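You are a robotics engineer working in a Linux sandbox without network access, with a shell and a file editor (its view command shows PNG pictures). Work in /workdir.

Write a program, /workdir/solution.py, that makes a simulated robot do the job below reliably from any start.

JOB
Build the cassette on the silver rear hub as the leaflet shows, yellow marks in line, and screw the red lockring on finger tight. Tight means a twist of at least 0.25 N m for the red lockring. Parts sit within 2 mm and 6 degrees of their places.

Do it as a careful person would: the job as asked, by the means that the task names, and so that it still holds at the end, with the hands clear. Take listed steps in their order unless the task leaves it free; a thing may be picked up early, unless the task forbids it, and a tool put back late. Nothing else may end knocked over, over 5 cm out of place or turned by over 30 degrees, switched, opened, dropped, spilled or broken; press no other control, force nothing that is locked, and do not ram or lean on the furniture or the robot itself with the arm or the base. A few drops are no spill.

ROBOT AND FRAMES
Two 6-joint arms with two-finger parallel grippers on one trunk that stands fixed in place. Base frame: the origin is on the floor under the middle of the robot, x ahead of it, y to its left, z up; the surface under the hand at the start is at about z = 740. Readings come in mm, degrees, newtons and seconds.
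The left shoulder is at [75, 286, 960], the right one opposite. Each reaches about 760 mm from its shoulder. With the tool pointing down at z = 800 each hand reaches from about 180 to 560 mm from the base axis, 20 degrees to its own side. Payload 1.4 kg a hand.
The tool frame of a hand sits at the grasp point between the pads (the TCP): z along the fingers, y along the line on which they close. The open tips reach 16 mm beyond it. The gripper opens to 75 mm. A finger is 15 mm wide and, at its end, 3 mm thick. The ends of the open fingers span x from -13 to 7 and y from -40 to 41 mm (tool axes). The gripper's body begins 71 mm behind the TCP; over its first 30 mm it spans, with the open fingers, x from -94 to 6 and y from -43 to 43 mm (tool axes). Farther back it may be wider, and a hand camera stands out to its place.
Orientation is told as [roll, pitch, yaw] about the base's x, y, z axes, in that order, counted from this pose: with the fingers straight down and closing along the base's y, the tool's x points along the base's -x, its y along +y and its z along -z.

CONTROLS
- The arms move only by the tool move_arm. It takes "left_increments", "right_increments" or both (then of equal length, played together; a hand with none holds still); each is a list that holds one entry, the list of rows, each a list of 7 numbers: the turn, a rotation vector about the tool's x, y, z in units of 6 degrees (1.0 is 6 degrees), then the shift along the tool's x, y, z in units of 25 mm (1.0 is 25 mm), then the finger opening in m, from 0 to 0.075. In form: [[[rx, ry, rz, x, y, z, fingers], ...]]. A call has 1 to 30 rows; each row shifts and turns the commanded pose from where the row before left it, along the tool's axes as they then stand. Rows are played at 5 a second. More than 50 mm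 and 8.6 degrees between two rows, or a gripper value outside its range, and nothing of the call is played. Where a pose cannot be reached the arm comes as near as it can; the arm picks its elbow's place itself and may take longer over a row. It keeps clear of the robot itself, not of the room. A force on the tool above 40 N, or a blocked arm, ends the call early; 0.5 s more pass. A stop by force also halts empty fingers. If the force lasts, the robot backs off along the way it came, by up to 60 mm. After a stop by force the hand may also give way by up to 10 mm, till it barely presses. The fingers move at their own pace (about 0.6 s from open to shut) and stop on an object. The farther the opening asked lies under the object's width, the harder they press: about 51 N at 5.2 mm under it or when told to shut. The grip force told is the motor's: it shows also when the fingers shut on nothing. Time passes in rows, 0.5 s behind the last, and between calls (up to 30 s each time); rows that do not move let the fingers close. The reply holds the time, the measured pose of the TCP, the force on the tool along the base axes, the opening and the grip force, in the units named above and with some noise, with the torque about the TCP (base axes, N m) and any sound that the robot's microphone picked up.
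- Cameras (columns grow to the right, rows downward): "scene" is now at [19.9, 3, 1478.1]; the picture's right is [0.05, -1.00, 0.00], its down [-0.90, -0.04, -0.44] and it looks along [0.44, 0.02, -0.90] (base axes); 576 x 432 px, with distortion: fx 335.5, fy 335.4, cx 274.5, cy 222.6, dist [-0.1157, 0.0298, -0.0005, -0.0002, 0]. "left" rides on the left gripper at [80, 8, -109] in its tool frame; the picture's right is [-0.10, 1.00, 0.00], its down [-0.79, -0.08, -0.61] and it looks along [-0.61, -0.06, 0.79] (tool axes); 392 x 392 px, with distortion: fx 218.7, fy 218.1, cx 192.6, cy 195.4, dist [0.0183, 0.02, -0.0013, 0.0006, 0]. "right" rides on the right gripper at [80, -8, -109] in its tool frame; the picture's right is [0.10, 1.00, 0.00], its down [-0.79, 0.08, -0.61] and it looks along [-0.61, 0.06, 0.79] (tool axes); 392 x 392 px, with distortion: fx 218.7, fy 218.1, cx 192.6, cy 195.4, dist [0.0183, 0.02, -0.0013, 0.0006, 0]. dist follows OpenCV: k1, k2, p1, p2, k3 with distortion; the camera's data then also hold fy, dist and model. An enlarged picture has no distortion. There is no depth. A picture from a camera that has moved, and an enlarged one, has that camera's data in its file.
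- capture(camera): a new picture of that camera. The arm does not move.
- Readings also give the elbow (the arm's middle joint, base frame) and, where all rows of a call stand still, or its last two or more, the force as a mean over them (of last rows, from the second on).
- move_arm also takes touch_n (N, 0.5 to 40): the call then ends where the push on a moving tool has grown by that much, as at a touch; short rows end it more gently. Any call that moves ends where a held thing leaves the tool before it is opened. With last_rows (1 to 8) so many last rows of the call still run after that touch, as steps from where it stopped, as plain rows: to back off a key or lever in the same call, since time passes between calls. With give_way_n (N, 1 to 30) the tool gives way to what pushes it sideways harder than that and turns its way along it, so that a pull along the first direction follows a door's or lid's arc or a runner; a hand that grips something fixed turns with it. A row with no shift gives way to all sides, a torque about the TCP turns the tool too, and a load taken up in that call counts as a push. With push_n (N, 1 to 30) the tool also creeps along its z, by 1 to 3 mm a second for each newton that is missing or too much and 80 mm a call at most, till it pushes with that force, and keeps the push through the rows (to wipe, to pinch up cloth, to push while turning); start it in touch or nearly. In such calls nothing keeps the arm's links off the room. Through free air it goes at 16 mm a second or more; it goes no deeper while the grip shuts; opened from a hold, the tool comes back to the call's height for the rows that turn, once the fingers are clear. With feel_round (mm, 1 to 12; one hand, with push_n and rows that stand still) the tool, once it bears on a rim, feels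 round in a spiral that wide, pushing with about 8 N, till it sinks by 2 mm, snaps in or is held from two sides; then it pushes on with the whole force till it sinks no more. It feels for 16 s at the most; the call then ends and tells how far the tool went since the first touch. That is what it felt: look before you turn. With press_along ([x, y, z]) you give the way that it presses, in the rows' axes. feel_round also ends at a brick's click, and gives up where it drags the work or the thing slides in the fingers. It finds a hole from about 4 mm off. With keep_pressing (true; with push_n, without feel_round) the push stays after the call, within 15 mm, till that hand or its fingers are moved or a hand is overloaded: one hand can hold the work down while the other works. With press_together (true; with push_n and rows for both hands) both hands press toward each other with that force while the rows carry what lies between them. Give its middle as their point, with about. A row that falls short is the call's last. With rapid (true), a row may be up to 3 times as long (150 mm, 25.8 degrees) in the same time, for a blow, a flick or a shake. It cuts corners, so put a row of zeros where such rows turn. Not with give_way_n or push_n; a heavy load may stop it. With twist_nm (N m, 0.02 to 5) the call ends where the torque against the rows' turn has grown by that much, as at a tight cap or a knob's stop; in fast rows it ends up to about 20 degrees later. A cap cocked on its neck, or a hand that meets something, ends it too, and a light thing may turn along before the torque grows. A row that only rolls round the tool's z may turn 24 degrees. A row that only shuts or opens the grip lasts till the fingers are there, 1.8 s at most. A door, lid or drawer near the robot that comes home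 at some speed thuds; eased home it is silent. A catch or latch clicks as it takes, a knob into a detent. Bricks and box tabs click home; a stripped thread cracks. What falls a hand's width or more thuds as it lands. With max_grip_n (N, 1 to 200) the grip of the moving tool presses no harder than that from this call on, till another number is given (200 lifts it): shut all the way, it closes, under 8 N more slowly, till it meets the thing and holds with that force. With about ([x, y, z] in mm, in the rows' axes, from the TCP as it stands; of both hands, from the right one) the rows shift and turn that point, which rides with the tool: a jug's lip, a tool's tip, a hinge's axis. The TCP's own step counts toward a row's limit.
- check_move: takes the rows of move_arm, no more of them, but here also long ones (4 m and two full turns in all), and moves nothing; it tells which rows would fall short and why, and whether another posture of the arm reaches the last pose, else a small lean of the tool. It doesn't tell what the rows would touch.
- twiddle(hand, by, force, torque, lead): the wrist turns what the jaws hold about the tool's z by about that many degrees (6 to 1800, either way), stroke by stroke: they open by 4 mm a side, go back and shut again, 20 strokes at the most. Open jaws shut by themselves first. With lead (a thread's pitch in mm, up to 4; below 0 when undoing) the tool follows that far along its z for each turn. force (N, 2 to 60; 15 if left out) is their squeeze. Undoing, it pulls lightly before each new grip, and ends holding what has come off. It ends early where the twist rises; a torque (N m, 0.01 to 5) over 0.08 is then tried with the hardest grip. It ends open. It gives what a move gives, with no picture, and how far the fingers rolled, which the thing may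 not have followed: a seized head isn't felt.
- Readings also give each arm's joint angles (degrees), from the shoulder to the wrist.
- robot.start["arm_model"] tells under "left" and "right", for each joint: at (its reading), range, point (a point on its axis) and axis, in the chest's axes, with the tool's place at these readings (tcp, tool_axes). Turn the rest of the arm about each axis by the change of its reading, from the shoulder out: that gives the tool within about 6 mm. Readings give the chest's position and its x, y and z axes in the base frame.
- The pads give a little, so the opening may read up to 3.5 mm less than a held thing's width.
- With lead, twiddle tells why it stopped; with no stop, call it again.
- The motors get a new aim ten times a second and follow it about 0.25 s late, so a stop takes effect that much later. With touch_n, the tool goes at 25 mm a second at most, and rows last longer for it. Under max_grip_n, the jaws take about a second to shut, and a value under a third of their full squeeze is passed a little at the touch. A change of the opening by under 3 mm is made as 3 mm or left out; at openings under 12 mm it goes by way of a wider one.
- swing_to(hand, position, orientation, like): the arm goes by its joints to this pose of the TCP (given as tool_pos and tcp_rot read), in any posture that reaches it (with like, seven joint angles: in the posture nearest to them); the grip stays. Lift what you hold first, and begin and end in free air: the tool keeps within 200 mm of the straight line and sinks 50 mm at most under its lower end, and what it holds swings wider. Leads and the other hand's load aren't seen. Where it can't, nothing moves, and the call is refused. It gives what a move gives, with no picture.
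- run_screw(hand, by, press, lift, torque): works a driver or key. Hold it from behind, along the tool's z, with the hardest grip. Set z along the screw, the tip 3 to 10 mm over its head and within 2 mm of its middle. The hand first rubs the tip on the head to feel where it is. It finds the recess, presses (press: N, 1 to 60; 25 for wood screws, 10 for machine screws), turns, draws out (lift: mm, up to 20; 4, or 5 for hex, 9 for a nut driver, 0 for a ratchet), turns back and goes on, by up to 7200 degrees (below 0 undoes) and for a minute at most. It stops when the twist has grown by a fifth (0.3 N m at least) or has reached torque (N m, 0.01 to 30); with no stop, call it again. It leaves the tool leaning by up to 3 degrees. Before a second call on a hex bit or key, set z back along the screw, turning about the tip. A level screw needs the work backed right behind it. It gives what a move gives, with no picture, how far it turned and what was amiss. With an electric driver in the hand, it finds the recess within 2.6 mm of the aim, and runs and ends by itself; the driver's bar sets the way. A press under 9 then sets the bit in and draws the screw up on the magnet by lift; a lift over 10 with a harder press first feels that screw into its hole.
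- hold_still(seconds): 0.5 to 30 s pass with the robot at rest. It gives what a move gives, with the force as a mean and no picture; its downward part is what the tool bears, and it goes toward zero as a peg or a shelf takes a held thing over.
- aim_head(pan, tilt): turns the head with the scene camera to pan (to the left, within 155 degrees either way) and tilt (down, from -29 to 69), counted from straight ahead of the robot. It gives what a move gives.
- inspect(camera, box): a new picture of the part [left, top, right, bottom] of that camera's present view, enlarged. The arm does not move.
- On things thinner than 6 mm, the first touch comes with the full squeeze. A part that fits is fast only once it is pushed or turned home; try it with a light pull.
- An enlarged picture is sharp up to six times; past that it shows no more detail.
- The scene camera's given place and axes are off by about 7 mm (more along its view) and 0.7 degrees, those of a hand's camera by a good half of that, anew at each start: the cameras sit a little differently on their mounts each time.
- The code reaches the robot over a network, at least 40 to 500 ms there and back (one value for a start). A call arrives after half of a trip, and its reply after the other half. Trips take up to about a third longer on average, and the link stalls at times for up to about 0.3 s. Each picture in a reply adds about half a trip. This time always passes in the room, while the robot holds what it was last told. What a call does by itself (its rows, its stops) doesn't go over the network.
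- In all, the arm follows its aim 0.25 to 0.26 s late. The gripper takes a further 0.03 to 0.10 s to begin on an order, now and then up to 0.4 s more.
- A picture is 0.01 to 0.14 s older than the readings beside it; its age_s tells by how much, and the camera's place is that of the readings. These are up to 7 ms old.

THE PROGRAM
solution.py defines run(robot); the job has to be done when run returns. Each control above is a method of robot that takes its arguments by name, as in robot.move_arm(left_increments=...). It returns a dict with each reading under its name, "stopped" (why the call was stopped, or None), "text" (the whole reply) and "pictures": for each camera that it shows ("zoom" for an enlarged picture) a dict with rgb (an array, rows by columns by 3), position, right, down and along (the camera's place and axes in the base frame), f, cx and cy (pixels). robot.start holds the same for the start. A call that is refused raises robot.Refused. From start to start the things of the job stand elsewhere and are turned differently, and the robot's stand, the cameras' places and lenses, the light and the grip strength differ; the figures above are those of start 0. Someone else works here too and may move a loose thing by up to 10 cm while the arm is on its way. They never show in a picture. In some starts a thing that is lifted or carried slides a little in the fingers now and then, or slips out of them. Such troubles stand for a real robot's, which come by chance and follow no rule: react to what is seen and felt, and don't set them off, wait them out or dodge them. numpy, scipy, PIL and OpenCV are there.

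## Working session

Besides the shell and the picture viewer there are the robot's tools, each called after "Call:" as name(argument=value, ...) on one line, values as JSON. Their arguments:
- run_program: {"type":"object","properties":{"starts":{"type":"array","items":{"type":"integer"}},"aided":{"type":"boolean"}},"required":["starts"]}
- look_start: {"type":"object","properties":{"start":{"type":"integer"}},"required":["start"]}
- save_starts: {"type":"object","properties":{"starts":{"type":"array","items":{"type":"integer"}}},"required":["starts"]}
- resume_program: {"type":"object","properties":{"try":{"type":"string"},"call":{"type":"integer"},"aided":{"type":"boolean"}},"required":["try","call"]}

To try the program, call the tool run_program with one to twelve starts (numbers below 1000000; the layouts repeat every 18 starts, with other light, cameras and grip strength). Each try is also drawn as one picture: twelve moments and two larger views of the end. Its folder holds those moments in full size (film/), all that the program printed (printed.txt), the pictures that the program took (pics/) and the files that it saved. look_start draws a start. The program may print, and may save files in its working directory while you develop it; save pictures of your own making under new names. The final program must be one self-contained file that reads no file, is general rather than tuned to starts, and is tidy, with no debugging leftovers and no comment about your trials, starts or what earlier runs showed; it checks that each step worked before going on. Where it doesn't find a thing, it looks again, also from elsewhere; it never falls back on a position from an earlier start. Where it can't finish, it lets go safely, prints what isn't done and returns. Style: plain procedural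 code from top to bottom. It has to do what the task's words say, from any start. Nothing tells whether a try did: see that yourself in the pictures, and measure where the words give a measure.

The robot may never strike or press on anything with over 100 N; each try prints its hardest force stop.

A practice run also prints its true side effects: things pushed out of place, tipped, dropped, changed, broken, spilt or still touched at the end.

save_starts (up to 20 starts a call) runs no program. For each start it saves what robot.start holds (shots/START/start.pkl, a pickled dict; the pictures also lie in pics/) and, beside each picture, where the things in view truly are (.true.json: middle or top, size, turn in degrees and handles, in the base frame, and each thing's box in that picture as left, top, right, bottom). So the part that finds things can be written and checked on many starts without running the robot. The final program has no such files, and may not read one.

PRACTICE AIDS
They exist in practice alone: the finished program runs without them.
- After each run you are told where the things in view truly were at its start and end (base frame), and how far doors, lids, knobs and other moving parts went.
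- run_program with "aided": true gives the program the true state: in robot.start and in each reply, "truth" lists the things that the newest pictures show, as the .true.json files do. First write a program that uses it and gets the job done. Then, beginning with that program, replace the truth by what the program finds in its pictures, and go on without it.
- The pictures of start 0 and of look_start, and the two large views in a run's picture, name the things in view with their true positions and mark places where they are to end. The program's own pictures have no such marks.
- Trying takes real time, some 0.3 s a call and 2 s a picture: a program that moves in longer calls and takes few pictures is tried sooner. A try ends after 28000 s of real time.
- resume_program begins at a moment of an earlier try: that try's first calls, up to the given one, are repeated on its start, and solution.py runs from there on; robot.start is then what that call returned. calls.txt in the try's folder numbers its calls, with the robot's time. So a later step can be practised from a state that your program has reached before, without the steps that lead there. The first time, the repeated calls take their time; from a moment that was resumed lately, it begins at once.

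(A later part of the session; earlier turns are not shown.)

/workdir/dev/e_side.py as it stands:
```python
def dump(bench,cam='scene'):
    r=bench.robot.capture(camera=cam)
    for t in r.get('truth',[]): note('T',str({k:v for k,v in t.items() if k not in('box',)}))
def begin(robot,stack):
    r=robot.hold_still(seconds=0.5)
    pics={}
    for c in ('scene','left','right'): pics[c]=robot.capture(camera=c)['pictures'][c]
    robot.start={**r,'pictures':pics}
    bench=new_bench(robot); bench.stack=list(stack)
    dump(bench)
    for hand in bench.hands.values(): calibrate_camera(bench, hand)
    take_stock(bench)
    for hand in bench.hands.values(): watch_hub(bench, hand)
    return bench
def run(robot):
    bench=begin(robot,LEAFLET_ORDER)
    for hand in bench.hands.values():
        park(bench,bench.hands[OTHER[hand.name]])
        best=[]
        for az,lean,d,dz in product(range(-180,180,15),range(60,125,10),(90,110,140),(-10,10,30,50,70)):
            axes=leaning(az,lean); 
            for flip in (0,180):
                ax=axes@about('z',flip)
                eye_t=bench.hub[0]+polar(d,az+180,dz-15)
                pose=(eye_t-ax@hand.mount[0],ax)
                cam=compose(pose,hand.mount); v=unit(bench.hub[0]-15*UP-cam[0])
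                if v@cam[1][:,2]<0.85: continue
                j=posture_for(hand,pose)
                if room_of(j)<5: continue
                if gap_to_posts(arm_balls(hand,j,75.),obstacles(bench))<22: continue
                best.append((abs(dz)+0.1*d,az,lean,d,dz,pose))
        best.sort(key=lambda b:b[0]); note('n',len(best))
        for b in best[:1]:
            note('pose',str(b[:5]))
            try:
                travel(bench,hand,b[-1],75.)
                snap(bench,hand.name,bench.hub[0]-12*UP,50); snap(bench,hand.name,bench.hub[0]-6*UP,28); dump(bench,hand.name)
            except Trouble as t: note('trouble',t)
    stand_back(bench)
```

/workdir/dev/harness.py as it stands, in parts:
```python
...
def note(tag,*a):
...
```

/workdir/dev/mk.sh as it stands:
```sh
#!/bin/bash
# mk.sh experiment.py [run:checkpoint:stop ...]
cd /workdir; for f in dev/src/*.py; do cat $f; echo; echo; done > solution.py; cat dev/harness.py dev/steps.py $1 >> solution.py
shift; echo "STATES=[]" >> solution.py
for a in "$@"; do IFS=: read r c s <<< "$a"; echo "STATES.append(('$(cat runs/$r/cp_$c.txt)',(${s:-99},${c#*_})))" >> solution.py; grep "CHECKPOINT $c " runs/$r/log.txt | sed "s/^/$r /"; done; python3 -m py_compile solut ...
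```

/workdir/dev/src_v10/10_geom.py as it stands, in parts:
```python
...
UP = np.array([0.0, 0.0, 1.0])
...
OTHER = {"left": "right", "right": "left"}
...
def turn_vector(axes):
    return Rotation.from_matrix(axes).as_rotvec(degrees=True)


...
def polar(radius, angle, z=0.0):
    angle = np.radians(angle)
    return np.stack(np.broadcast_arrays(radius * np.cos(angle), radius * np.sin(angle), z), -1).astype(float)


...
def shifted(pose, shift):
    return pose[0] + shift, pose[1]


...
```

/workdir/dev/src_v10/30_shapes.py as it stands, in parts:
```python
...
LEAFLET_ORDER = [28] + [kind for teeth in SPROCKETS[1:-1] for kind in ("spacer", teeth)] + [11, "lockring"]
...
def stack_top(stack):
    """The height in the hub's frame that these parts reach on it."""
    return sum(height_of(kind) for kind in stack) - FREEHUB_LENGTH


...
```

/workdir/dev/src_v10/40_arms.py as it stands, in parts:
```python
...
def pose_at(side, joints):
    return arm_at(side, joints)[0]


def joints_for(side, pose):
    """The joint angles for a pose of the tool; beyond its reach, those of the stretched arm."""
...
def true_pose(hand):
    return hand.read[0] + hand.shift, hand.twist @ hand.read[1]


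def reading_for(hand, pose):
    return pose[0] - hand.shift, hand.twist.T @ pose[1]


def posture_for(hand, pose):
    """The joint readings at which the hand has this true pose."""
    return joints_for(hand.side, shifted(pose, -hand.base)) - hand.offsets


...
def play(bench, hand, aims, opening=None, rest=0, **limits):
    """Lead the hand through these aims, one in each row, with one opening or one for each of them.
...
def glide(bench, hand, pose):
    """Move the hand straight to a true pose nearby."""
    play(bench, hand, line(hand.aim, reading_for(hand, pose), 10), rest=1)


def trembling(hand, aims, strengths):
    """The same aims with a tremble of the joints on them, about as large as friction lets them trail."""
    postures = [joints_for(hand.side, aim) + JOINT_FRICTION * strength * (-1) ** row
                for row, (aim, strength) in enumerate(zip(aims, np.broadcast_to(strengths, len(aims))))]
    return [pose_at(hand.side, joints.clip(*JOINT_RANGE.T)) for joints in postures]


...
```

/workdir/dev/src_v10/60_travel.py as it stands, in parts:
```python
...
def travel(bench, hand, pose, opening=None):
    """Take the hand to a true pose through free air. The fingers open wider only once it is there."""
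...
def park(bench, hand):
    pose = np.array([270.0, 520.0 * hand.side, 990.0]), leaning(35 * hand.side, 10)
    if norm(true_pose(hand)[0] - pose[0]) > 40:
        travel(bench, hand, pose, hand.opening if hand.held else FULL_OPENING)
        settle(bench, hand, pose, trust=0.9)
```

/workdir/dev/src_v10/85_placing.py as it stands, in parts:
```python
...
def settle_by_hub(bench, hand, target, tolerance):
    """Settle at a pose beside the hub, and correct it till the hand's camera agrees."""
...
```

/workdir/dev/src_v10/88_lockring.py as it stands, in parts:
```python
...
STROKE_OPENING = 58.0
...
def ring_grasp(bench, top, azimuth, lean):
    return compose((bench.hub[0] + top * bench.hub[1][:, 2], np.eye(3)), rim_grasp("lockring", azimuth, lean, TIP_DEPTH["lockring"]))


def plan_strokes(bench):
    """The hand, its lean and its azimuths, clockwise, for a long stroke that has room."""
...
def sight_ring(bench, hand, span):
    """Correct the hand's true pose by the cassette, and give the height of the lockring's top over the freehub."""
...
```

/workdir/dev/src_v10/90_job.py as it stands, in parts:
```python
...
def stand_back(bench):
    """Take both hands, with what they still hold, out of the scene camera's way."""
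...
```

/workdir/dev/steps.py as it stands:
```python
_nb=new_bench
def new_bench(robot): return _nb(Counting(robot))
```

View /workdir/pics/a.png

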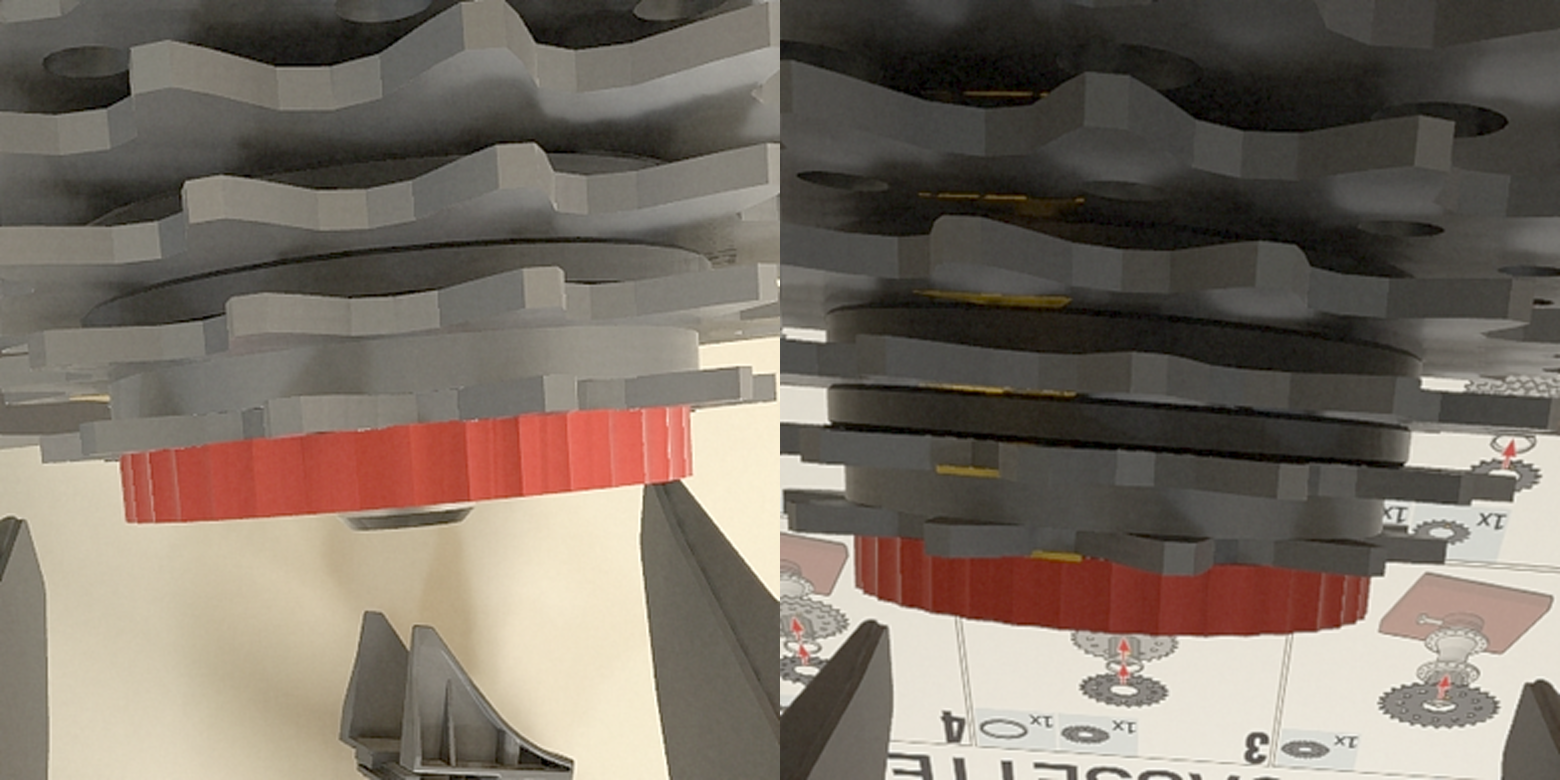

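```bash
cd /workdir; grep -a -H "TRUTH.*\(fifteen\|eleven\)" runs/*/log.txt | grep -a -E "87[0-9]\.0\]|88[0-9]\.0\]" | sed -E "s/'tilt'/tilt/; s/\{'name': //" | cut -c1-220 | awk 'NR%2==1 || 1' | head -60; grep -a -l "ring truth\|tight" runs/02[2-5]*/log.txt
```

```text
runs/022_start1/log.txt:[656 1039s] TRUTH 'fifteen-tooth sprocket', 'centre': [485.0, -5.0, 871.0], 'yaw': -90.0, tilt: 0, 'foot_top_z': [870.0, 872.0]}
runs/022_start1/log.txt:[656 1039s] TRUTH 'eleven-tooth sprocket', 'centre': [485.0, -5.0, 879.0], 'yaw': -90.0, tilt: 0, 'foot_top_z': [877.0, 881.0]}
runs/033_start26/log.txt:[758 1585s] TRUTH 'fifteen-tooth sprocket', 'centre': [536.0, 45.0, 872.0], 'yaw': -90.0, tilt: 0, 'foot_top_z': [871.0, 873.0]}
runs/033_start26/log.txt:[758 1585s] TRUTH 'eleven-tooth sprocket', 'centre': [536.0, 45.0, 880.0], 'yaw': -90.0, tilt: 0, 'foot_top_z': [877.0, 882.0]}
runs/033_start26/log.txt:[774 1608s] TRUTH 'fifteen-tooth sprocket', 'centre': [536.0, 45.0, 872.0], 'yaw': -90.0, tilt: 0, 'foot_top_z': [871.0, 873.0]}
runs/033_start26/log.txt:[774 1608s] TRUTH 'eleven-tooth sprocket', 'centre': [536.0, 45.0, 880.0], 'yaw': -90.0, tilt: 0, 'foot_top_z': [877.0, 882.0]}
runs/034_start37/log.txt:[601 978s] TRUTH 'fifteen-tooth sprocket', 'centre': [485.0, -5.0, 871.0], 'yaw': -90.0, tilt: 0, 'foot_top_z': [870.0, 872.0]}
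runs/034_start37/log.txt:[601 978s] TRUTH 'eleven-tooth sprocket', 'centre': [485.0, -5.0, 879.0], 'yaw': -90.0, tilt: 0, 'foot_top_z': [877.0, 882.0]}
runs/034_start38/log.txt:[555 818s] TRUTH 'fifteen-tooth sprocket', 'centre': [435.0, -55.0, 871.0], 'yaw': -90.0, tilt: 0, 'foot_top_z': [871.0, 872.0]}
runs/034_start41/log.txt:[536 818s] TRUTH 'fifteen-tooth sprocket', 'centre': [435.0, -5.0, 871.0], 'yaw': -90.0, tilt: 0, 'foot_top_z': [871.0, 872.0]}
runs/034_start41/log.txt:[564 840s] TRUTH 'fifteen-tooth sprocket', 'centre': [435.0, -5.0, 871.0], 'yaw': -90.0, tilt: 0, 'foot_top_z': [871.0, 872.0]}
runs/034_start41/log.txt:[588 848s] TRUTH 'fifteen-tooth sprocket', 'centre': [435.0, -5.0, 871.0], 'yaw': -90.0, tilt: 0, 'foot_top_z': [871.0, 872.0]}
runs/034_start43/log.txt:[681 1104s] TRUTH 'fifteen-tooth sprocket', 'centre': [485.0, -54.0, 871.0], 'yaw': -90.0, tilt: 0, 'foot_top_z': [870.0, 872.0]}
runs/034_start43/log.txt:[747 1209s] TRUTH 'fifteen-tooth sprocket', 'centre': [485.0, -55.0, 871.0], 'yaw': -90.0, tilt: 0, 'foot_top_z': [870.0, 872.0]}
runs/035_start52/log.txt:[736 1453s] TRUTH 'fifteen-tooth sprocket', 'centre': [485.0, -104.0, 872.0], 'yaw': -90.0, tilt: 0, 'foot_top_z': [871.0, 872.0]}
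runs/035_start52/log.txt:[736 1453s] TRUTH 'eleven-tooth sprocket', 'centre': [485.0, -104.0, 880.0], 'yaw': -90.0, tilt: 0, 'foot_top_z': [877.0, 882.0]}
runs/035_start53/log.txt:[898 1777s] TRUTH 'fifteen-tooth sprocket', 'centre': [535.0, -5.0, 871.0], 'yaw': -91.0, tilt: 0, 'foot_top_z': [871.0, 872.0]}
runs/035_start53/log.txt:[898 1777s] TRUTH 'eleven-tooth sprocket', 'centre': [535.0, -5.0, 879.0], 'yaw': -91.0, tilt: 0, 'foot_top_z': [877.0, 882.0]}
runs/035_start53/log.txt:[939 1845s] TRUTH 'fifteen-tooth sprocket', 'centre': [535.0, -5.0, 871.0], 'yaw': -91.0, tilt: 0, 'foot_top_z': [871.0, 872.0]}
runs/035_start53/log.txt:[939 1845s] TRUTH 'eleven-tooth sprocket', 'centre': [535.0, -5.0, 879.0], 'yaw': -91.0, tilt: 0, 'foot_top_z': [877.0, 882.0]}
runs/035_start53/log.txt:[1034 2006s] TRUTH 'fifteen-tooth sprocket', 'centre': [535.0, -5.0, 871.0], 'yaw': -91.0, tilt: 0, 'foot_top_z': [871.0, 872.0]}
runs/035_start53/log.txt:[1034 2006s] TRUTH 'eleven-tooth sprocket', 'centre': [535.0, -5.0, 879.0], 'yaw': -91.0, tilt: 0, 'foot_top_z': [877.0, 882.0]}
runs/035_start53/log.txt:[1148 2209s] TRUTH 'fifteen-tooth sprocket', 'centre': [535.0, -5.0, 871.0], 'yaw': -91.0, tilt: 0, 'foot_top_z': [871.0, 872.0]}
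runs/035_start53/log.txt:[1148 2209s] TRUTH 'eleven-tooth sprocket', 'centre': [535.0, -5.0, 879.0], 'yaw': -91.0, tilt: 0, 'foot_top_z': [877.0, 882.0]}
runs/041_start53/log.txt:[916 1816s] TRUTH 'fifteen-tooth sprocket', 'centre': [536.0, -5.0, 871.0], 'yaw': -90.0, tilt: 0, 'foot_top_z': [870.0, 872.0]}
runs/041_start53/log.txt:[932 1840s] TRUTH 'fifteen-tooth sprocket', 'centre': [536.0, -5.0, 871.0], 'yaw': -90.0, tilt: 0, 'foot_top_z': [870.0, 872.0]}
runs/041_start53/log.txt:[948 1865s] TRUTH 'fifteen-tooth sprocket', 'centre': [536.0, -5.0, 871.0], 'yaw': -90.0, tilt: 0, 'foot_top_z': [870.0, 872.0]}
runs/041_start53/log.txt:[964 1890s] TRUTH 'fifteen-tooth sprocket', 'centre': [536.0, -5.0, 871.0], 'yaw': -90.0, tilt: 0, 'foot_top_z': [870.0, 872.0]}
runs/042_start72/log.txt:[589 1000s] TRUTH 'fifteen-tooth sprocket', 'centre': [435.0, -5.0, 871.0], 'yaw': -90.0, tilt: 0, 'foot_top_z': [870.0, 872.0]}
runs/042_start72/log.txt:[589 1000s] TRUTH 'eleven-tooth sprocket', 'centre': [435.0, -5.0, 879.0], 'yaw': -90.0, tilt: 0, 'foot_top_z': [877.0, 882.0]}
runs/042_start72/log.txt:[624 1048s] TRUTH 'fifteen-tooth sprocket', 'centre': [435.0, -5.0, 871.0], 'yaw': -90.0, tilt: 0, 'foot_top_z': [870.0, 872.0]}
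runs/042_start72/log.txt:[624 1048s] TRUTH 'eleven-tooth sprocket', 'centre': [435.0, -5.0, 879.0], 'yaw': -90.0, tilt: 0, 'foot_top_z': [877.0, 882.0]}
runs/042_start72/log.txt:[654 1086s] TRUTH 'fifteen-tooth sprocket', 'centre': [435.0, -5.0, 871.0], 'yaw': -90.0, tilt: 0, 'foot_top_z': [870.0, 872.0]}
runs/042_start72/log.txt:[654 1086s] TRUTH 'eleven-tooth sprocket', 'centre': [435.0, -5.0, 879.0], 'yaw': -90.0, tilt: 0, 'foot_top_z': [877.0, 882.0]}
runs/042_start72/log.txt:[688 1133s] TRUTH 'fifteen-tooth sprocket', 'centre': [435.0, -5.0, 871.0], 'yaw': -90.0, tilt: 0, 'foot_top_z': [870.0, 872.0]}
runs/042_start72/log.txt:[688 1133s] TRUTH 'eleven-tooth sprocket', 'centre': [435.0, -5.0, 879.0], 'yaw': -90.0, tilt: 0, 'foot_top_z': [877.0, 882.0]}
runs/045_start80/log.txt:[592 1051s] TRUTH 'fifteen-tooth sprocket', 'centre': [535.0, 45.0, 871.0], 'yaw': -90.0, tilt: 0, 'foot_top_z': [870.0, 872.0]}
runs/045_start80/log.txt:[592 1051s] TRUTH 'eleven-tooth sprocket', 'centre': [535.0, 45.0, 882.0], 'yaw': -90.0, tilt: 1, 'foot_top_z': [879.0, 885.0]}
runs/060_start207/log.txt:[645 1172s] TRUTH 'fifteen-tooth sprocket', 'centre': [535.0, -5.0, 871.0], 'yaw': -90.0, tilt: 0, 'foot_top_z': [870.0, 872.0]}
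runs/060_start207/log.txt:[645 1172s] TRUTH 'eleven-tooth sprocket', 'centre': [535.0, -5.0, 879.0], 'yaw': -90.0, tilt: 0, 'foot_top_z': [877.0, 882.0]}
runs/060_start208/log.txt:[532 1020s] TRUTH 'fifteen-tooth sprocket', 'centre': [535.0, 45.0, 871.0], 'yaw': -90.0, tilt: 0, 'foot_top_z': [871.0, 872.0]}
runs/060_start219/log.txt:[734 1174s] TRUTH 'fifteen-tooth sprocket', 'centre': [485.0, 95.0, 871.0], 'yaw': -90.0, tilt: 0, 'foot_top_z': [870.0, 872.0]}
runs/060_start219/log.txt:[734 1174s] TRUTH 'eleven-tooth sprocket', 'centre': [485.0, 95.0, 879.0], 'yaw': -90.0, tilt: 0, 'foot_top_z': [877.0, 882.0]}
runs/060_start300/log.txt:[681 1171s] TRUTH 'fifteen-tooth sprocket', 'centre': [485.0, -105.0, 871.0], 'yaw': -90.0, tilt: 0, 'foot_top_z': [870.0, 872.0]}
runs/060_start300/log.txt:[681 1171s] TRUTH 'eleven-tooth sprocket', 'centre': [485.0, -105.0, 879.0], 'yaw': -90.0, tilt: 0, 'foot_top_z': [877.0, 882.0]}
runs/023_start1/log.txt
```

```bash
cd /workdir; for r in runs/024* runs/025*; do echo $r; grep -a -v "#" $r/log.txt | cut -c1-200 | head -70; done
```

```text
runs/024_start1
runs/025_start1
[977 1569s] STOPPED stopped in row 3 (right hand): the torque grew by the amount asked; the commanded pose is now the measured one
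[977 1569s] tw 0.15 -0.18 [-0.3  0.  -0.1] [ 2. 18.  8.] 37.20 clock: 1568.7 left_tool_pos: [487.0, 140.5, 956.6] left_tcp_rot: [15.8, 67.2, 106.5] left_wrist_force: [0.3, 0.3, 0.3] left_torque: [0.01
[978 1569s] TRUTH {'name': 'red lockring', 'centre': [485.0, -5.0, 881.0], 'yaw': -101.0, 'tilt': 0, 'foot_top_z': [876.0, 886.0]}
[978 1569s] TRUTH {'name': 'silver rear hub', 'centre': [485.0, -5.0, 819.0], 'yaw': -90.0, 'tilt': 0, 'foot_top_z': [749.0, 888.0]}
[979 1570s] STOPPED stopped in row 3 (right hand): the torque grew by the amount asked; the commanded pose is now the measured one
[979 1570s] tw 0.25 -0.38 [-2.1 -0.8  0.9] [-2. 10. -2.] 37.20 clock: 1569.9 left_tool_pos: [487.0, 140.5, 956.6] left_tcp_rot: [15.8, 67.2, 106.5] left_wrist_force: [0.1, 0.0, -0.7] left_torque: [0.0
[980 1570s] TRUTH {'name': 'red lockring', 'centre': [485.0, -5.0, 881.0], 'yaw': -102.0, 'tilt': 0, 'foot_top_z': [876.0, 886.0]}
[980 1570s] TRUTH {'name': 'silver rear hub', 'centre': [485.0, -5.0, 819.0], 'yaw': -90.0, 'tilt': 0, 'foot_top_z': [749.0, 888.0]}
[981 1571s] STOPPED stopped in row 3 (right hand): the torque grew by the amount asked; the commanded pose is now the measured one
[981 1571s] tw 0.35 -0.65 [-1.1 -0.6 -0.1] [ 1. 24. -4.] 37.10 clock: 1571.1 left_tool_pos: [487.0, 140.5, 956.6] left_tcp_rot: [15.8, 67.2, 106.5] left_wrist_force: [0.5, -0.4, 0.4] left_torque: [0.0
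[982 1571s] TRUTH {'name': 'red lockring', 'centre': [485.0, -5.0, 881.0], 'yaw': -102.0, 'tilt': 0, 'foot_top_z': [876.0, 886.0]}
[982 1571s] TRUTH {'name': 'silver rear hub', 'centre': [485.0, -5.0, 819.0], 'yaw': -90.0, 'tilt': 0, 'foot_top_z': [749.0, 888.0]}
[983 1572s] STOPPED stopped in row 3 (right hand): the torque grew by the amount asked; the commanded pose is now the measured one
[983 1572s] tw 0.45 -1.03 [-1.6 -0.2 -0.1] [-4. 11. -5.] 37.10 clock: 1572.5 left_tool_pos: [487.0, 140.5, 956.6] left_tcp_rot: [15.8, 67.2, 106.5] left_wrist_force: [-0.3, -0.2, 0.4] left_torque: [0.
[984 1572s] TRUTH {'name': 'red lockring', 'centre': [485.0, -5.0, 881.0], 'yaw': -103.0, 'tilt': 0, 'foot_top_z': [876.0, 886.0]}
[984 1572s] TRUTH {'name': 'silver rear hub', 'centre': [485.0, -5.0, 819.0], 'yaw': -90.0, 'tilt': 0, 'foot_top_z': [749.0, 888.0]}
[985 1574s] STOPPED stopped in row 3 (right hand): the torque grew by the amount asked; the commanded pose is now the measured one
[985 1574s] tw 0.45 -0.75 [ 0.1 -0.5  0.3] [ 2. 14.  4.] 37.10 clock: 1573.8 left_tool_pos: [487.0, 140.5, 956.6] left_tcp_rot: [15.8, 67.2, 106.5] left_wrist_force: [-0.7, 0.1, -0.5] left_torque: [0.
[986 1574s] TRUTH {'name': 'red lockring', 'centre': [485.0, -5.0, 881.0], 'yaw': -104.0, 'tilt': 0, 'foot_top_z': [876.0, 886.0]}
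[986 1574s] TRUTH {'name': 'silver rear hub', 'centre': [485.0, -5.0, 819.0], 'yaw': -90.0, 'tilt': 0, 'foot_top_z': [749.0, 888.0]}
[987 1576s] STOPPED stopped in row 4 (right hand): the torque grew by the amount asked; the commanded pose is now the measured one
[987 1576s] tw 0.60 -2.36 [ 0.3 -0.1  1. ] [-3. 19.  9.] 37.10 clock: 1575.8 left_tool_pos: [487.0, 140.5, 956.6] left_tcp_rot: [15.8, 67.2, 106.5] left_wrist_force: [-0.1, 0.1, 0.7] left_torque: [0.0
[988 1576s] TRUTH {'name': 'red lockring', 'centre': [485.0, -5.0, 881.0], 'yaw': -106.0, 'tilt': 0, 'foot_top_z': [876.0, 886.0]}
[988 1576s] TRUTH {'name': 'silver rear hub', 'centre': [485.0, -5.0, 819.0], 'yaw': -90.0, 'tilt': 0, 'foot_top_z': [749.0, 888.0]}
[989 1578s] STOPPED stopped in row 5 (right hand): the torque grew by the amount asked; the commanded pose is now the measured one
[989 1578s] tw 0.60 -4.41 [ 0.2 -0.6 -0.5] [ 0. 28.  5.] 37.10 clock: 1578.2 left_tool_pos: [487.0, 140.5, 956.6] left_tcp_rot: [15.8, 67.2, 106.5] left_wrist_force: [-0.1, -0.4, 0.0] left_torque: [-0
[990 1578s] TRUTH {'name': 'red lockring', 'centre': [485.0, -5.0, 881.0], 'yaw': -110.0, 'tilt': 0, 'foot_top_z': [876.0, 886.0]}
[990 1578s] TRUTH {'name': 'silver rear hub', 'centre': [485.0, -5.0, 819.0], 'yaw': -90.0, 'tilt': 0, 'foot_top_z': [749.0, 888.0]}
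[991 1585s] STOPPED stopped in row 20 (right hand): the torque grew by the amount asked; the commanded pose is now the measured one
[991 1585s] tw 0.80 -23.95 [ 0.5 -0.6 -0.9] [ 1. 17. 10.] 37.10 clock: 1585.4 left_tool_pos: [487.0, 140.5, 956.6] left_tcp_rot: [15.8, 67.2, 106.5] left_wrist_force: [1.0, 0.7, 0.3] left_torque: [0.0
[992 1585s] TRUTH {'name': 'red lockring', 'centre': [485.0, -5.0, 881.0], 'yaw': -132.0, 'tilt': 0, 'foot_top_z': [876.0, 886.0]}
[992 1585s] TRUTH {'name': 'silver rear hub', 'centre': [485.0, -5.0, 819.0], 'yaw': -90.0, 'tilt': 0, 'foot_top_z': [749.0, 888.0]}
[993 1589s] STOPPED stopped in row 12 (right hand): the torque grew by the amount asked; the commanded pose is now the measured one
[993 1589s] tw 1.00 -10.87 [ 0.2 -1.  -0.3] [ 7. 10. 15.] 37.20 clock: 1589.3 left_tool_pos: [486.9, 140.5, 956.6] left_tcp_rot: [15.8, 67.2, 106.5] left_wrist_force: [-0.8, -0.4, 0.5] left_torque: [0
[994 1589s] TRUTH {'name': 'red lockring', 'centre': [485.0, -5.0, 881.0], 'yaw': -141.0, 'tilt': 0, 'foot_top_z': [876.0, 886.0]}
[994 1589s] TRUTH {'name': 'silver rear hub', 'centre': [485.0, -5.0, 819.0], 'yaw': -91.0, 'tilt': 0, 'foot_top_z': [749.0, 888.0]}
```

```bash
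cd /workdir; dev/mk.sh dev/e_tight.py; tail -1 runs/061_start400/calls.txt;  tail -1 runs/061_start406/calls.txt; grep -a -E "stroke|tight" runs/035_start52/log.txt | tail -6 | cut -c1-200
```

```text
823 1662.5 s move_arm
863 1643.2 s move_arm
[704 1374s] stroke 125 False 37.40 [-5.5 -2.5  0.3] [ 34. -26.   4.]
[712 1397s] stroke 125 False 37.20 [ 3.9 -0.1  2. ] [ 25. -10.  10.]
[726 1432s] stroke 120 False 37.00 [-2.1 -1.  -1.2] [15. -5. 40.]
[750 1465s] strokes right 10 75 -50
[760 1492s] stroke 60 True 37.00 [1.3 0.5 0.7] [-15.   0.  -5.]
[768 1507s] stroke 5 True 37.00 [0.1 0.  0.4] [ 0.  9. -5.]
```

Call:
resume_program(try="061_start400", call=823, aided=true)

```text
start 400: the program ran to its end; ended at 1903 s after 203 calls; force stops 0; side effects: none; picture: runs/066_start400/film.png
truly, at the start (base frame, mm): twenty-eight-tooth sprocket middle [450.0, 370.0, 770.0], turned -78.0 degrees; black spacer ring middle [275.0, -80.0, 772.0], turned -90.0 degrees; twenty-four-tooth sprocket middle [455.0, 215.0, 770.0], turned -105.0 degrees; black spacer ring middle [275.0, -155.0, 772.0], turned -90.0 degrees; twenty-one-tooth sprocket middle [290.0, 380.0, 770.0], turned -70.0 degrees; black spacer ring middle [275.0, -230.0, 772.0], turned -90.0 degrees; nineteen-tooth sprocket middle [305.0, 255.0, 770.0], turned -98.0 degrees; black spacer ring middle [360.0, -80.0, 772.0], turned -90.0 degrees; seventeen-tooth sprocket middle [465.0, -95.0, 770.0], turned -76.0 degrees; black spacer ring middle [360.0, -155.0, 772.0], turned -90.0 degrees; fifteen-tooth sprocket middle [290.0, 145.0, 770.0], turned -108.0 degrees; black spacer ring middle [360.0, -230.0, 772.0], turned -90.0 degrees; thirteen-tooth sprocket middle [470.0, -290.0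, 770.0], turned -81.0 degrees; eleven-tooth sprocket middle [470.0, -198.0, 771.0], turned -102.0 degrees; red lockring middle [325.0, -305.0, 766.0], turned -90.0 degrees; silver rear hub middle [435.0, 45.0, 819.0], turned -90.0 degrees
truly, at the end (base frame, mm): twenty-eight-tooth sprocket middle [436.0, 46.0, 848.0], turned -92.0 degrees; twenty-four-tooth sprocket middle [436.0, 46.0, 853.0], turned -92.0 degrees; twenty-one-tooth sprocket middle [436.0, 46.0, 857.0], turned -92.0 degrees; nineteen-tooth sprocket middle [436.0, 46.0, 862.0], turned -92.0 degrees; seventeen-tooth sprocket middle [435.0, 46.0, 867.0], turned -92.0 degrees; fifteen-tooth sprocket middle [436.0, 46.0, 871.0], turned -92.0 degrees; thirteen-tooth sprocket middle [436.0, 46.0, 876.0], turned -93.0 degrees; eleven-tooth sprocket middle [436.0, 46.0, 879.0], turned -93.0 degrees; red lockring middle [436.0, 46.0, 881.0], turned -168.0 degrees
```

```bash
cd /workdir; grep -a -E "step|grip|snap|ring|STOP" runs/066_start400/log.txt | cut -c1-200
```

```text
[1 0s] truth [{'name': 'red lockring', 'centre': [435.0, 46.0, 881.0], 'yaw': -116.0, 'tilt': 0, 'foot_top_z': [876.0, 886.0]}]
[28 1730s] ring #8 0.96 [-0.1  0.2  5.5]
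[30 1732s] ring #10 0.89 [-0.2  0.   5.4]
[34 1741s] before grip [-1.  0.  0.]
[35 1743s] ring grip 37.60 [ 0.6  0.9 -0. ] [ 2.  1. -1.]
[37 1745s] step 8.50 -0.30 [ 0. -1. 20.] [ 0.1 -0.7  0.8] 37.60 -116.00 0
[39 1747s] step 7.00 -1.00 [14.  0. 27.] [ 1.2 -2.3  1.2] 37.60 -117.00 0
[41 1749s] step 5.50 -2.50 [ 0. -1. 27.] [-1.9  0.8 -0.1] 37.60 -118.00 0
[43 1750s] step 4.00 -3.90 [17.  4. 29.] [ 2.  -2.8  1.6] 37.60 -120.00 0
[45 1752s] step 2.50 -5.20 [12.  3. 37.] [ 0.4 -1.1  1.4] 37.60 -121.00 0
[47 1754s] step 1.00 -6.68 [ 5.  2. 32.] [ 0.1 -1.1  0.1] 37.60 -123.00 0
[49 1756s] step -0.50 -8.30 [14.  3. 32.] [ 1.4 -2.2  1.7] 37.60 -124.00 0
[51 1758s] step -2.00 -9.48 [ 3.  0. 31.] [ 0.  -0.5  0.2] 37.60 -125.00 0
[53 1760s] step -3.50 -10.88 [-8.  2. 34.] [ 0.2 -0.2 -0. ] 37.60 -127.00 0
[55 1761s] step -5.00 -12.68 [-6.  4. 36.] [-0.9 -0.  -0. ] 37.60 -128.00 0
[57 1763s] step -6.50 -13.90 [11.  3. 39.] [-3.   0.8  0.2] 37.60 -130.00 0
[59 1765s] step -8.00 -15.08 [ 2.  2. 39.] [-1.  -0.6  0.3] 37.60 -131.00 0
[61 1767s] step -9.50 -16.78 [-7.  4. 42.] [-1.1  0.3 -0.1] 37.60 -133.00 0
[63 1769s] step -11.00 -17.98 [-3.  6. 41.] [-0.3 -0.6  0.1] 37.60 -134.00 0
[65 1770s] step -12.50 -19.48 [-2.  5. 41.] [-2.   0.7 -0.2] 37.60 -135.00 0
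[67 1772s] step -14.00 -20.98 [ 4.  0. 40.] [-1.1 -0.6  0.1] 37.60 -137.00 0
[69 1774s] step -15.50 -22.28 [ 4.  1. 44.] [-1.2 -0.5 -0.2] 37.60 -138.00 0
[71 1776s] step -17.00 -23.66 [ 4.  5. 48.] [-2.5  0.6  0. ] 37.60 -139.00 0
[73 1778s] step -18.50 -25.06 [-9.  5. 49.] [-2.1  1.1 -0.2] 37.60 -141.00 0
[75 1780s] step -20.00 -26.66 [ 9. -1. 47.] [ 0.1 -1.4  0. ] 37.60 -142.00 0
[77 1782s] step -21.50 -28.16 [14. -1. 50.] [-0.3 -1.5  0.3] 37.60 -144.00 0
[79 1783s] step -23.00 -29.46 [ 2.  1. 48.] [ 0.4 -1.   0.1] 37.60 -145.00 0
[81 1785s] step -24.50 -30.85 [ 5. -5. 56.] [-1.9 -0.2  0.1] 37.60 -146.00 0
[83 1787s] step -26.00 -32.15 [10.  0. 51.] [-0.2 -0.9  0.2] 37.60 -148.00 0
[85 1789s] step -27.50 -33.85 [ 7. -4. 55.] [-0.6 -1.   0.1] 37.60 -149.00 0
[87 1791s] step -29.00 -34.85 [-11.   5.  60.] [-0.7  0.6  0.2] 37.60 -150.00 0
[89 1792s] step -30.50 -36.45 [17. -5. 62.] [ 1.1 -1.9  0.6] 37.60 -152.00 0
[91 1794s] step -32.00 -37.84 [ 24. -11.  60.] [ 2.1 -3.1  1.5] 37.60 -153.00 0
[93 1796s] step -33.50 -39.03 [ 7. -3. 63.] [-0.1 -1.1 -0.1] 37.60 -154.00 0
[95 1798s] step -35.00 -40.74 [ 15. -10.  64.] [-0.1 -1.4  1.1] 37.60 -155.00 0
[97 1800s] step -36.50 -42.13 [11. -4. 66.] [ 1.2 -1.9  1.8] 37.60 -157.00 0
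[99 1802s] step -38.00 -43.53 [-4.  0. 68.] [-2.8  0.8  0.4] 37.60 -158.00 0
[101 1804s] step -39.50 -44.81 [-4. -1. 66.] [-0.5 -0.1 -0.1] 37.60 -159.00 0
[103 1805s] step -41.00 -46.81 [ 2. -7. 64.] [-2.1  0.4  0. ] 38.00 -159.00 0
[105 1807s] step -42.50 -48.33 [-6.  3. 60.] [ 0.2 -1.1  0. ] 38.00 -160.00 0
[107 1809s] step -44.00 -50.31 [-3. -1. 54.] [-1.2  0.2  0.1] 38.00 -160.00 0
[109 1811s] step -45.50 -52.09 [-9.  3. 51.] [-0.8  0.3 -0.1] 38.00 -160.00 0
[111 1813s] step -47.00 -54.07 [ 8. -6. 43.] [ 0.4 -1.6  0.5] 38.00 -160.00 0
[113 1814s] step -48.50 -56.11 [ 6. -3. 31.] [-1.9  0.8 -0.1] 37.60 -160.00 0
[115 1816s] step -50.00 -58.19 [ 4.  0. 24.] [ 2.2 -1.9  1.9] 37.60 -160.00 0
[117 1818s] step -48.00 -58.17 [-7.  1. -5.] [-2.5  1.9  0.1] 37.60 -160.00 0
[119 1820s] step -46.00 -57.97 [-10.   8. -19.] [ 1.9 -0.2  1.8] 37.60 -160.00 0
[121 1822s] step -44.00 -57.55 [-18.   6. -46.] [-0.1  1.6  0.1] 37.60 -160.00 0
[123 1824s] step -42.00 -56.55 [-17.  12. -61.] [1.3 1.3 0.1] 37.60 -159.00 0
[125 1826s] step -40.00 -54.44 [ -8.   8. -61.] [ 1.6  1.6 -0. ] 37.60 -157.00 0
[127 1828s] step -38.00 -52.40 [-17.  15. -61.] [1.1 1.8 0.1] 37.60 -155.00 0
[129 1829s] step -36.00 -50.40 [-21.  14. -57.] [1.  1.5 0.1] 37.60 -153.00 0
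[131 1831s] step -34.00 -48.30 [-14.  16. -55.] [ 4.  -0.5  1.8] 37.60 -151.00 0
[133 1833s] step -32.00 -46.40 [ -8.  12. -52.] [ 3.3 -0.1  2.1] 37.60 -149.00 0
[135 1835s] step -30.00 -44.20 [ -8.   2. -50.] [-0.   1.7 -0.2] 37.60 -147.00 0
[137 1837s] step -28.00 -42.00 [ -9.   8. -43.] [2.9 0.1 1.4] 37.60 -145.00 0
[139 1838s] step -26.00 -39.80 [ -4.   4. -50.] [-0.6  2.   0.5] 37.60 -143.00 0
[141 1840s] step -24.00 -37.50 [ -7.  -4. -49.] [0.1 1.2 0.4] 37.60 -141.00 0
[143 1842s] step -22.00 -35.70 [ -2.   2. -43.] [-0.5  1.7 -0.2] 37.60 -139.00 0
[145 1844s] step -24.00 -35.52 [  7.  -8. -20.] [-2.4  2.1  0.1] 37.60 -139.00 0
[147 1846s] step -26.00 -35.82 [ 6. -4.  2.] [-2.6  1.4 -0.1] 37.60 -139.00 0
[149 1848s] step -28.00 -36.62 [-9.  3. 20.] [-0.3 -0.1  0.2] 37.60 -139.00 0
[151 1850s] step -30.00 -39.12 [-5. -4. 11.] [-2.5  1.1  0.2] 37.60 -139.00 0
[153 1851s] step -32.00 -41.04 [ 5. -4. 15.] [-1.6  0.8 -0.2] 37.20 -139.00 0
[155 1853s] step -34.00 -42.25 [-1. -1. 26.] [-0.8  0.3 -0.3] 37.20 -139.00 0
[157 1855s] step -36.00 -43.37 [ 2. -6. 39.] [-1.9  0.7  0.2] 37.20 -139.00 0
[159 1857s] step -38.00 -45.09 [ 5. -3. 49.] [-2.   0.5 -0.3] 37.20 -140.00 0
[161 1859s] step -40.00 -46.81 [ 8. -7. 47.] [-2.5  0.4 -0.2] 37.20 -142.00 0
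[163 1860s] step -42.00 -48.49 [-6.  5. 52.] [0.1 0.1 0.3] 37.20 -143.00 0
[165 1862s] step -44.00 -50.59 [ 3. -5. 53.] [-1.3  0.4  0.1] 37.20 -145.00 0
[167 1864s] step -46.00 -52.49 [ 2.  3. 52.] [ 0.3 -1.   1.2] 37.20 -147.00 0
[169 1866s] step -48.00 -54.31 [-1.  3. 56.] [-0.2 -0.7  1.1] 37.20 -149.00 0
[171 1868s] step -50.00 -56.21 [-3.  3. 59.] [-0.8 -0.8  0.3] 37.20 -151.00 0
[173 1870s] step -52.00 -58.01 [-2. 13. 59.] [-0.4 -0.   0.3] 37.20 -152.00 0
[175 1872s] step -54.00 -59.81 [-8.  4. 61.] [ 0.2 -0.9  0.3] 37.20 -154.00 0
[177 1873s] step -56.00 -61.83 [-6. 12. 66.] [-0.4 -0.7  0.1] 37.20 -156.00 0
[179 1875s] step -58.00 -63.53 [  5. -10.  63.] [-0.8 -1.  -0.1] 37.20 -158.00 0
[181 1877s] step -60.00 -65.43 [-3. 11. 67.] [-0.1 -0.9  1.4] 37.20 -159.00 0
[183 1879s] step -62.00 -67.22 [ 5. -2. 72.] [-0.3 -0.8  0.8] 37.20 -161.00 0
[185 1881s] step -64.00 -69.04 [-2. 11. 76.] [-1.1  0.4  0.1] 37.20 -163.00 0
[187 1882s] step -66.00 -71.04 [-1.  2. 75.] [ 1.8 -1.9  1.5] 37.20 -165.00 0
[189 1884s] step -68.00 -72.84 [-6. 13. 77.] [-0.8 -0.7  0.4] 37.20 -166.00 0
[191 1886s] step -70.00 -74.64 [  8. -11.  85.] [ 0.9 -1.8  1.1] 37.20 -168.00 0
[193 1888s] step -66.00 -74.62 [-4. 22. 18.] [ 2.8 -1.4  1.9] 37.20 -168.00 0
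[195 1890s] end [{'name': 'red lockring', 'centre': [436.0, 46.0, 881.0], 'yaw': -168.0, 'tilt': 0, 'foot_top_z': [876.0, 886.0]}]
[196 1890s] ring #14 0.87 [0.1 0.1 5.7]
```

```bash
cd /workdir
python3 - <<'E'
s=open('dev/e_side.py').read()
s=s[:s.index('def run(robot)')].replace("    dump(bench)\n","")
s+='''
def tr(bench):
    r=bench.robot.capture(camera='scene')
    return ' '.join(f"{t['name'][:6]}:{t['yaw']:.0f}/{t['centre'][2]:.0f}/{t['foot_top_z'][0]:.0f}/{t['foot_top_z'][1]:.0f}" for t in r.get('truth',[]) if any(n in t['name'] for n in('lockring','eleven','thirteen','fifteen','hub')))
class G:
    def __init__(s,bench,hand,top,lean,a):
        s.b,s.h,s.top,s.lean,s.a=bench,hand,top,lean,a
        start = ring_grasp(bench, top, a, lean)
        settle_by_hub(bench, hand, start, [2.0, 2.0, 0.9])
        play(bench, hand, [], 0.0, rest=3, max_grip_n=200)
        s.c = joints_for(hand.side, reading_for(hand, start)) - posture_for(hand, start); s.r0=hand.read
        note('grip',hand.width,tr(bench))
    def aim(s,a,d=(0,0,-0.3)):
        return pose_at(s.h.side, posture_for(s.h, shifted(ring_grasp(s.b, s.top, a, s.lean),np.array(d,float))) + s.c)
    def say(s,tag):
        note(tag,float(s.a),float(turn_vector(s.h.read[1]@s.r0[1].T)[2]),s.h.torque*100,s.h.force,s.h.width,tr(s.b))
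    def go(s,by,step=3,rest=3):
        n=int(np.ceil(abs(by)/step)); play(s.b,s.h,[s.aim(s.a+by*(i+1)/n) for i in range(n)],rest=rest); s.a+=by
    def probe(s,tag,most=15):
        for k in range(most):
            s.go(-3)
            if s.h.torque[2]>0.65: break
        s.say(tag)
    def off(s):
        s.go(4); play(s.b, s.h, [s.h.aim] * 3 + [s.aim(s.a,(0,0,5))], STROKE_OPENING)
def ready(robot,k):
    bench=begin(robot,LEAFLET_ORDER)
    hand, lean, azimuths = plan_strokes(bench)
    top = stack_top(LEAFLET_ORDER) + 1
    park(bench, bench.hands[OTHER[hand.name]])
    travel(bench, hand, ring_grasp(bench, top + 30, azimuths[k], lean), STROKE_OPENING)
    top = sight_ring(bench, hand, 15)
    glide(bench, hand, ring_grasp(bench, top + 8, azimuths[k], lean))
    return bench,hand,sight_ring(bench, hand, 4),lean,azimuths[k]
'''
open('dev/e_ringbase.py','w').write(s)
open('dev/e_rem.py','w').write(s+'''
def run(robot):
    bench,hand,top,lean,a=ready(robot,10)
    g=G(bench,hand,top,lean,a); g.probe('first')
    play(bench,hand,trembling(hand,[g.aim(g.a)]*20,2.0)+[g.aim(g.a)],rest=3); g.say('trembled')
    play(bench,hand,[g.aim(g.a,polar(4,45*i,-0.3)) for i in range(17)]+[g.aim(g.a)],rest=3); g.say('circled')
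    play(bench,hand,[g.aim(g.a,(0,0,z)) for z in (-2,-4,-6,-6,-6,-3,0,2,4,4,2,0)],rest=3); g.say('pushed')
    g.go(40); g.say('back'); g.go(-42,8); g.say('fast')
    g.off()
    b=g.a
    g=G(bench,hand,top-3.2,lean,b); g.go(6); g.say('11T back'); g.go(-12); g.say('11T on'); g.go(12); g.say('11T back'); g.go(-10); g.off()
    g=G(bench,hand,top,lean,b); g.probe('after 11T'); g.off()
    glide(bench, hand, shifted(true_pose(hand), 40 * UP))
    stand_back(bench)
''')
E
dev/mk.sh dev/e_rem.py
```

```text
(no output)
```

Call:
resume_program(try="061_start409", call=805, aided=true)

```text
start 409: the program ran to its end; ended at 2015 s after 97 calls; force stops 0; side effects: none; picture: runs/067_start409/film.png
truly, at the start (base frame, mm): twenty-eight-tooth sprocket middle [450.0, 420.0, 770.0], turned -78.0 degrees; black spacer ring middle [275.0, -30.0, 772.0], turned -90.0 degrees; twenty-four-tooth sprocket middle [455.0, 265.0, 770.0], turned -105.0 degrees; black spacer ring middle [275.0, -105.0, 772.0], turned -90.0 degrees; twenty-one-tooth sprocket middle [290.0, 430.0, 770.0], turned -70.0 degrees; black spacer ring middle [275.0, -180.0, 772.0], turned -90.0 degrees; nineteen-tooth sprocket middle [305.0, 305.0, 770.0], turned -98.0 degrees; black spacer ring middle [360.0, -30.0, 772.0], turned -90.0 degrees; seventeen-tooth sprocket middle [465.0, -45.0, 770.0], turned -76.0 degrees; black spacer ring middle [360.0, -105.0, 772.0], turned -90.0 degrees; fifteen-tooth sprocket middle [290.0, 195.0, 770.0], turned -108.0 degrees; black spacer ring middle [360.0, -180.0, 772.0], turned -90.0 degrees; thirteen-tooth sprocket middle [470.0, -240.0, 770.0], turned -81.0 degrees; eleven-tooth sprocket middle [470.0, -148.0, 771.0], turned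 -102.0 degrees; red lockring middle [325.0, -255.0, 766.0], turned -90.0 degrees; silver rear hub middle [435.0, 95.0, 819.0], turned -90.0 degrees
truly, at the end (base frame, mm): twenty-eight-tooth sprocket middle [436.0, 96.0, 848.0], turned -91.0 degrees; twenty-four-tooth sprocket middle [436.0, 96.0, 853.0], turned -91.0 degrees; twenty-one-tooth sprocket middle [436.0, 96.0, 857.0], turned -91.0 degrees; nineteen-tooth sprocket middle [436.0, 96.0, 862.0], turned -91.0 degrees; seventeen-tooth sprocket middle [436.0, 96.0, 867.0], turned -91.0 degrees; fifteen-tooth sprocket middle [436.0, 96.0, 872.0], turned -91.0 degrees; thirteen-tooth sprocket middle [436.0, 96.0, 876.0], turned -91.0 degrees; eleven-tooth sprocket middle [436.0, 96.0, 880.0], turned -91.0 degrees; red lockring middle [436.0, 96.0, 881.0], turned -92.0 degrees
```

```bash
cd /workdir; grep -a -v -E "#|settled|tier" runs/067_start409/log.txt | cut -c1-250
```

```text
[2 0s] cal 0.89 [-7.   0.6  4.4] [-0.1 -0.   0.2]
[4 0s] cal 0.96 [ 5.4  0.1 -6.1] [0.  0.  0.3]
[15 1815s] survey 0 [436.7  96.1 880. ] -179.72 752.00
[37 1900s] grip 37.30 fiftee:-90/872/871/872 thirte:-90/876/875/877 eleven:-90/880/877/882 red lo:-88/881/876/886 silver:-90/819/749/888
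[42 1907s] first -22.00 -6.78 [  8. -13.  81.] [ 1.  -1.3  1.4] 37.00 fiftee:-90/872/871/872 thirte:-90/876/875/877 eleven:-90/880/877/882 red lo:-91/881/876/886 silver:-90/819/749/888
[44 1913s] trembled -22.00 -7.72 [ 5.  4. 62.] [ 0.9 -1.8  1.5] 37.00 fiftee:-91/872/871/872 thirte:-91/876/875/877 eleven:-90/880/877/882 red lo:-91/881/876/886 silver:-90/819/749/888
[46 1919s] circled -22.00 -8.11 [-5.  6. 56.] [ 2.5 -1.9  2.1] 37.00 fiftee:-91/872/871/872 thirte:-91/876/875/877 eleven:-91/880/877/882 red lo:-91/881/876/886 silver:-90/819/749/888
[48 1923s] pushed -22.00 -8.11 [-4.  1. 54.] [ 0.3 -0.3  0.4] 37.00 fiftee:-91/872/871/872 thirte:-91/876/875/877 eleven:-91/880/877/882 red lo:-92/881/876/886 silver:-90/819/749/888
[50 1928s] back 18.00 26.99 [ -8.  -2. -13.] [1.1 0.  0.9] 37.00 fiftee:-91/872/871/872 thirte:-91/876/875/877 eleven:-90/880/877/882 red lo:-57/881/876/887 silver:-90/819/749/888
[52 1931s] fast -24.00 -8.50 [10. -6. 81.] [-1.  -0.7 -0.3] 37.00 fiftee:-91/872/871/872 thirte:-91/876/875/877 eleven:-91/880/877/882 red lo:-92/881/876/886 silver:-91/819/749/888
[58 1942s] grip 46.50 fiftee:-91/872/871/872 thirte:-91/876/875/877 eleven:-91/880/877/882 red lo:-92/881/876/886 silver:-91/819/749/888
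[60 1945s] 11T back -14.00 0.53 [ -1.  -2. -71.] [0.9 0.5 0.9] 46.50 fiftee:-91/872/871/872 thirte:-91/876/875/877 eleven:-90/880/877/882 red lo:-91/881/876/886 silver:-91/819/749/888
[62 1948s] 11T on -26.00 -1.03 [ 20. -14.  81.] [-0.8 -1.4  1.1] 46.50 fiftee:-91/872/871/872 thirte:-91/876/875/877 eleven:-91/880/877/882 red lo:-91/881/876/886 silver:-91/819/749/888
[64 1950s] 11T back -14.00 0.11 [  5.   2. -77.] [2.5 0.1 1.9] 46.50 fiftee:-91/872/871/872 thirte:-91/876/875/877 eleven:-90/880/877/882 red lo:-91/881/876/886 silver:-91/819/749/888
[85 1995s] grip 37.30 fiftee:-91/872/871/872 thirte:-91/876/875/877 eleven:-91/880/877/882 red lo:-91/881/876/886 silver:-91/819/749/888
[88 1999s] after 11T -26.00 -0.61 [11. -5. 82.] [-0.2 -1.3 -0.1] 37.30 fiftee:-91/872/871/872 thirte:-91/876/875/877 eleven:-91/880/877/882 red lo:-92/881/876/886 silver:-91/819/749/888
```

```bash
cd /workdir; cat dev/e_ringbase.py > dev/e_rem.py; cat >> dev/e_rem.py <<'E'
def press(bench,hand,top,lean,a,opening,depth):
    start=ring_grasp(bench,top+1,a,lean)
    play(bench,hand,[],opening,rest=2)
    settle_by_hub(bench,hand,start,[1.5,1.5,2])
    hs=np.r_[np.arange(0,-depth,-2.),np.full(8,-depth)]
    play(bench,hand,trembling(hand,[reading_for(hand,shifted(start,h*UP)) for h in hs],1.2),rest=2)
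    note('pressed',true_pose(hand)[0]-start[0],hand.force,tr(bench))
    glide(bench,hand,shifted(start,3*UP)); note('released',tr(bench))
def run(robot):
    bench,hand,top,lean,a=ready(robot,14)
    g=G(bench,hand,top,lean,a); g.go(60,5); g.say('back'); g.off()
    b=g.a
    for d in (20,32):
        press(bench,hand,top,lean,b,43.,d)
    play(bench,hand,[],STROKE_OPENING,rest=2)
    g=G(bench,hand,top,lean,b); g.go(-48,5); g.probe('after press'); g.go(60,5); g.off(); b=g.a
    for dz,op in ((3.2,60.),(8.5,68.),(13.2,75.)):
        play(bench,hand,[],op,rest=2)
        g=G(bench,hand,top-dz,lean,b)
        play(bench,hand,[g.aim(b+3*np.sin(i),polar(2,70*i,z)) for i,z in enumerate((2,4,6,6,6,4,0,-3,-6,-8,-8,-8,-8,-4,0))],rest=2); g.say('shaken')
        play(bench,hand,[hand.aim]*3+[g.aim(b,(0,0,dz+3))],op,rest=1); note('let go',tr(bench))
    play(bench,hand,[],STROKE_OPENING,rest=2)
    g=G(bench,hand,top,lean,b); g.go(-48,5); g.probe('after shaking'); g.off()
    glide(bench, hand, shifted(true_pose(hand), 40 * UP))
    stand_back(bench)
E
dev/mk.sh dev/e_rem.py
```

```text
(no output)
```

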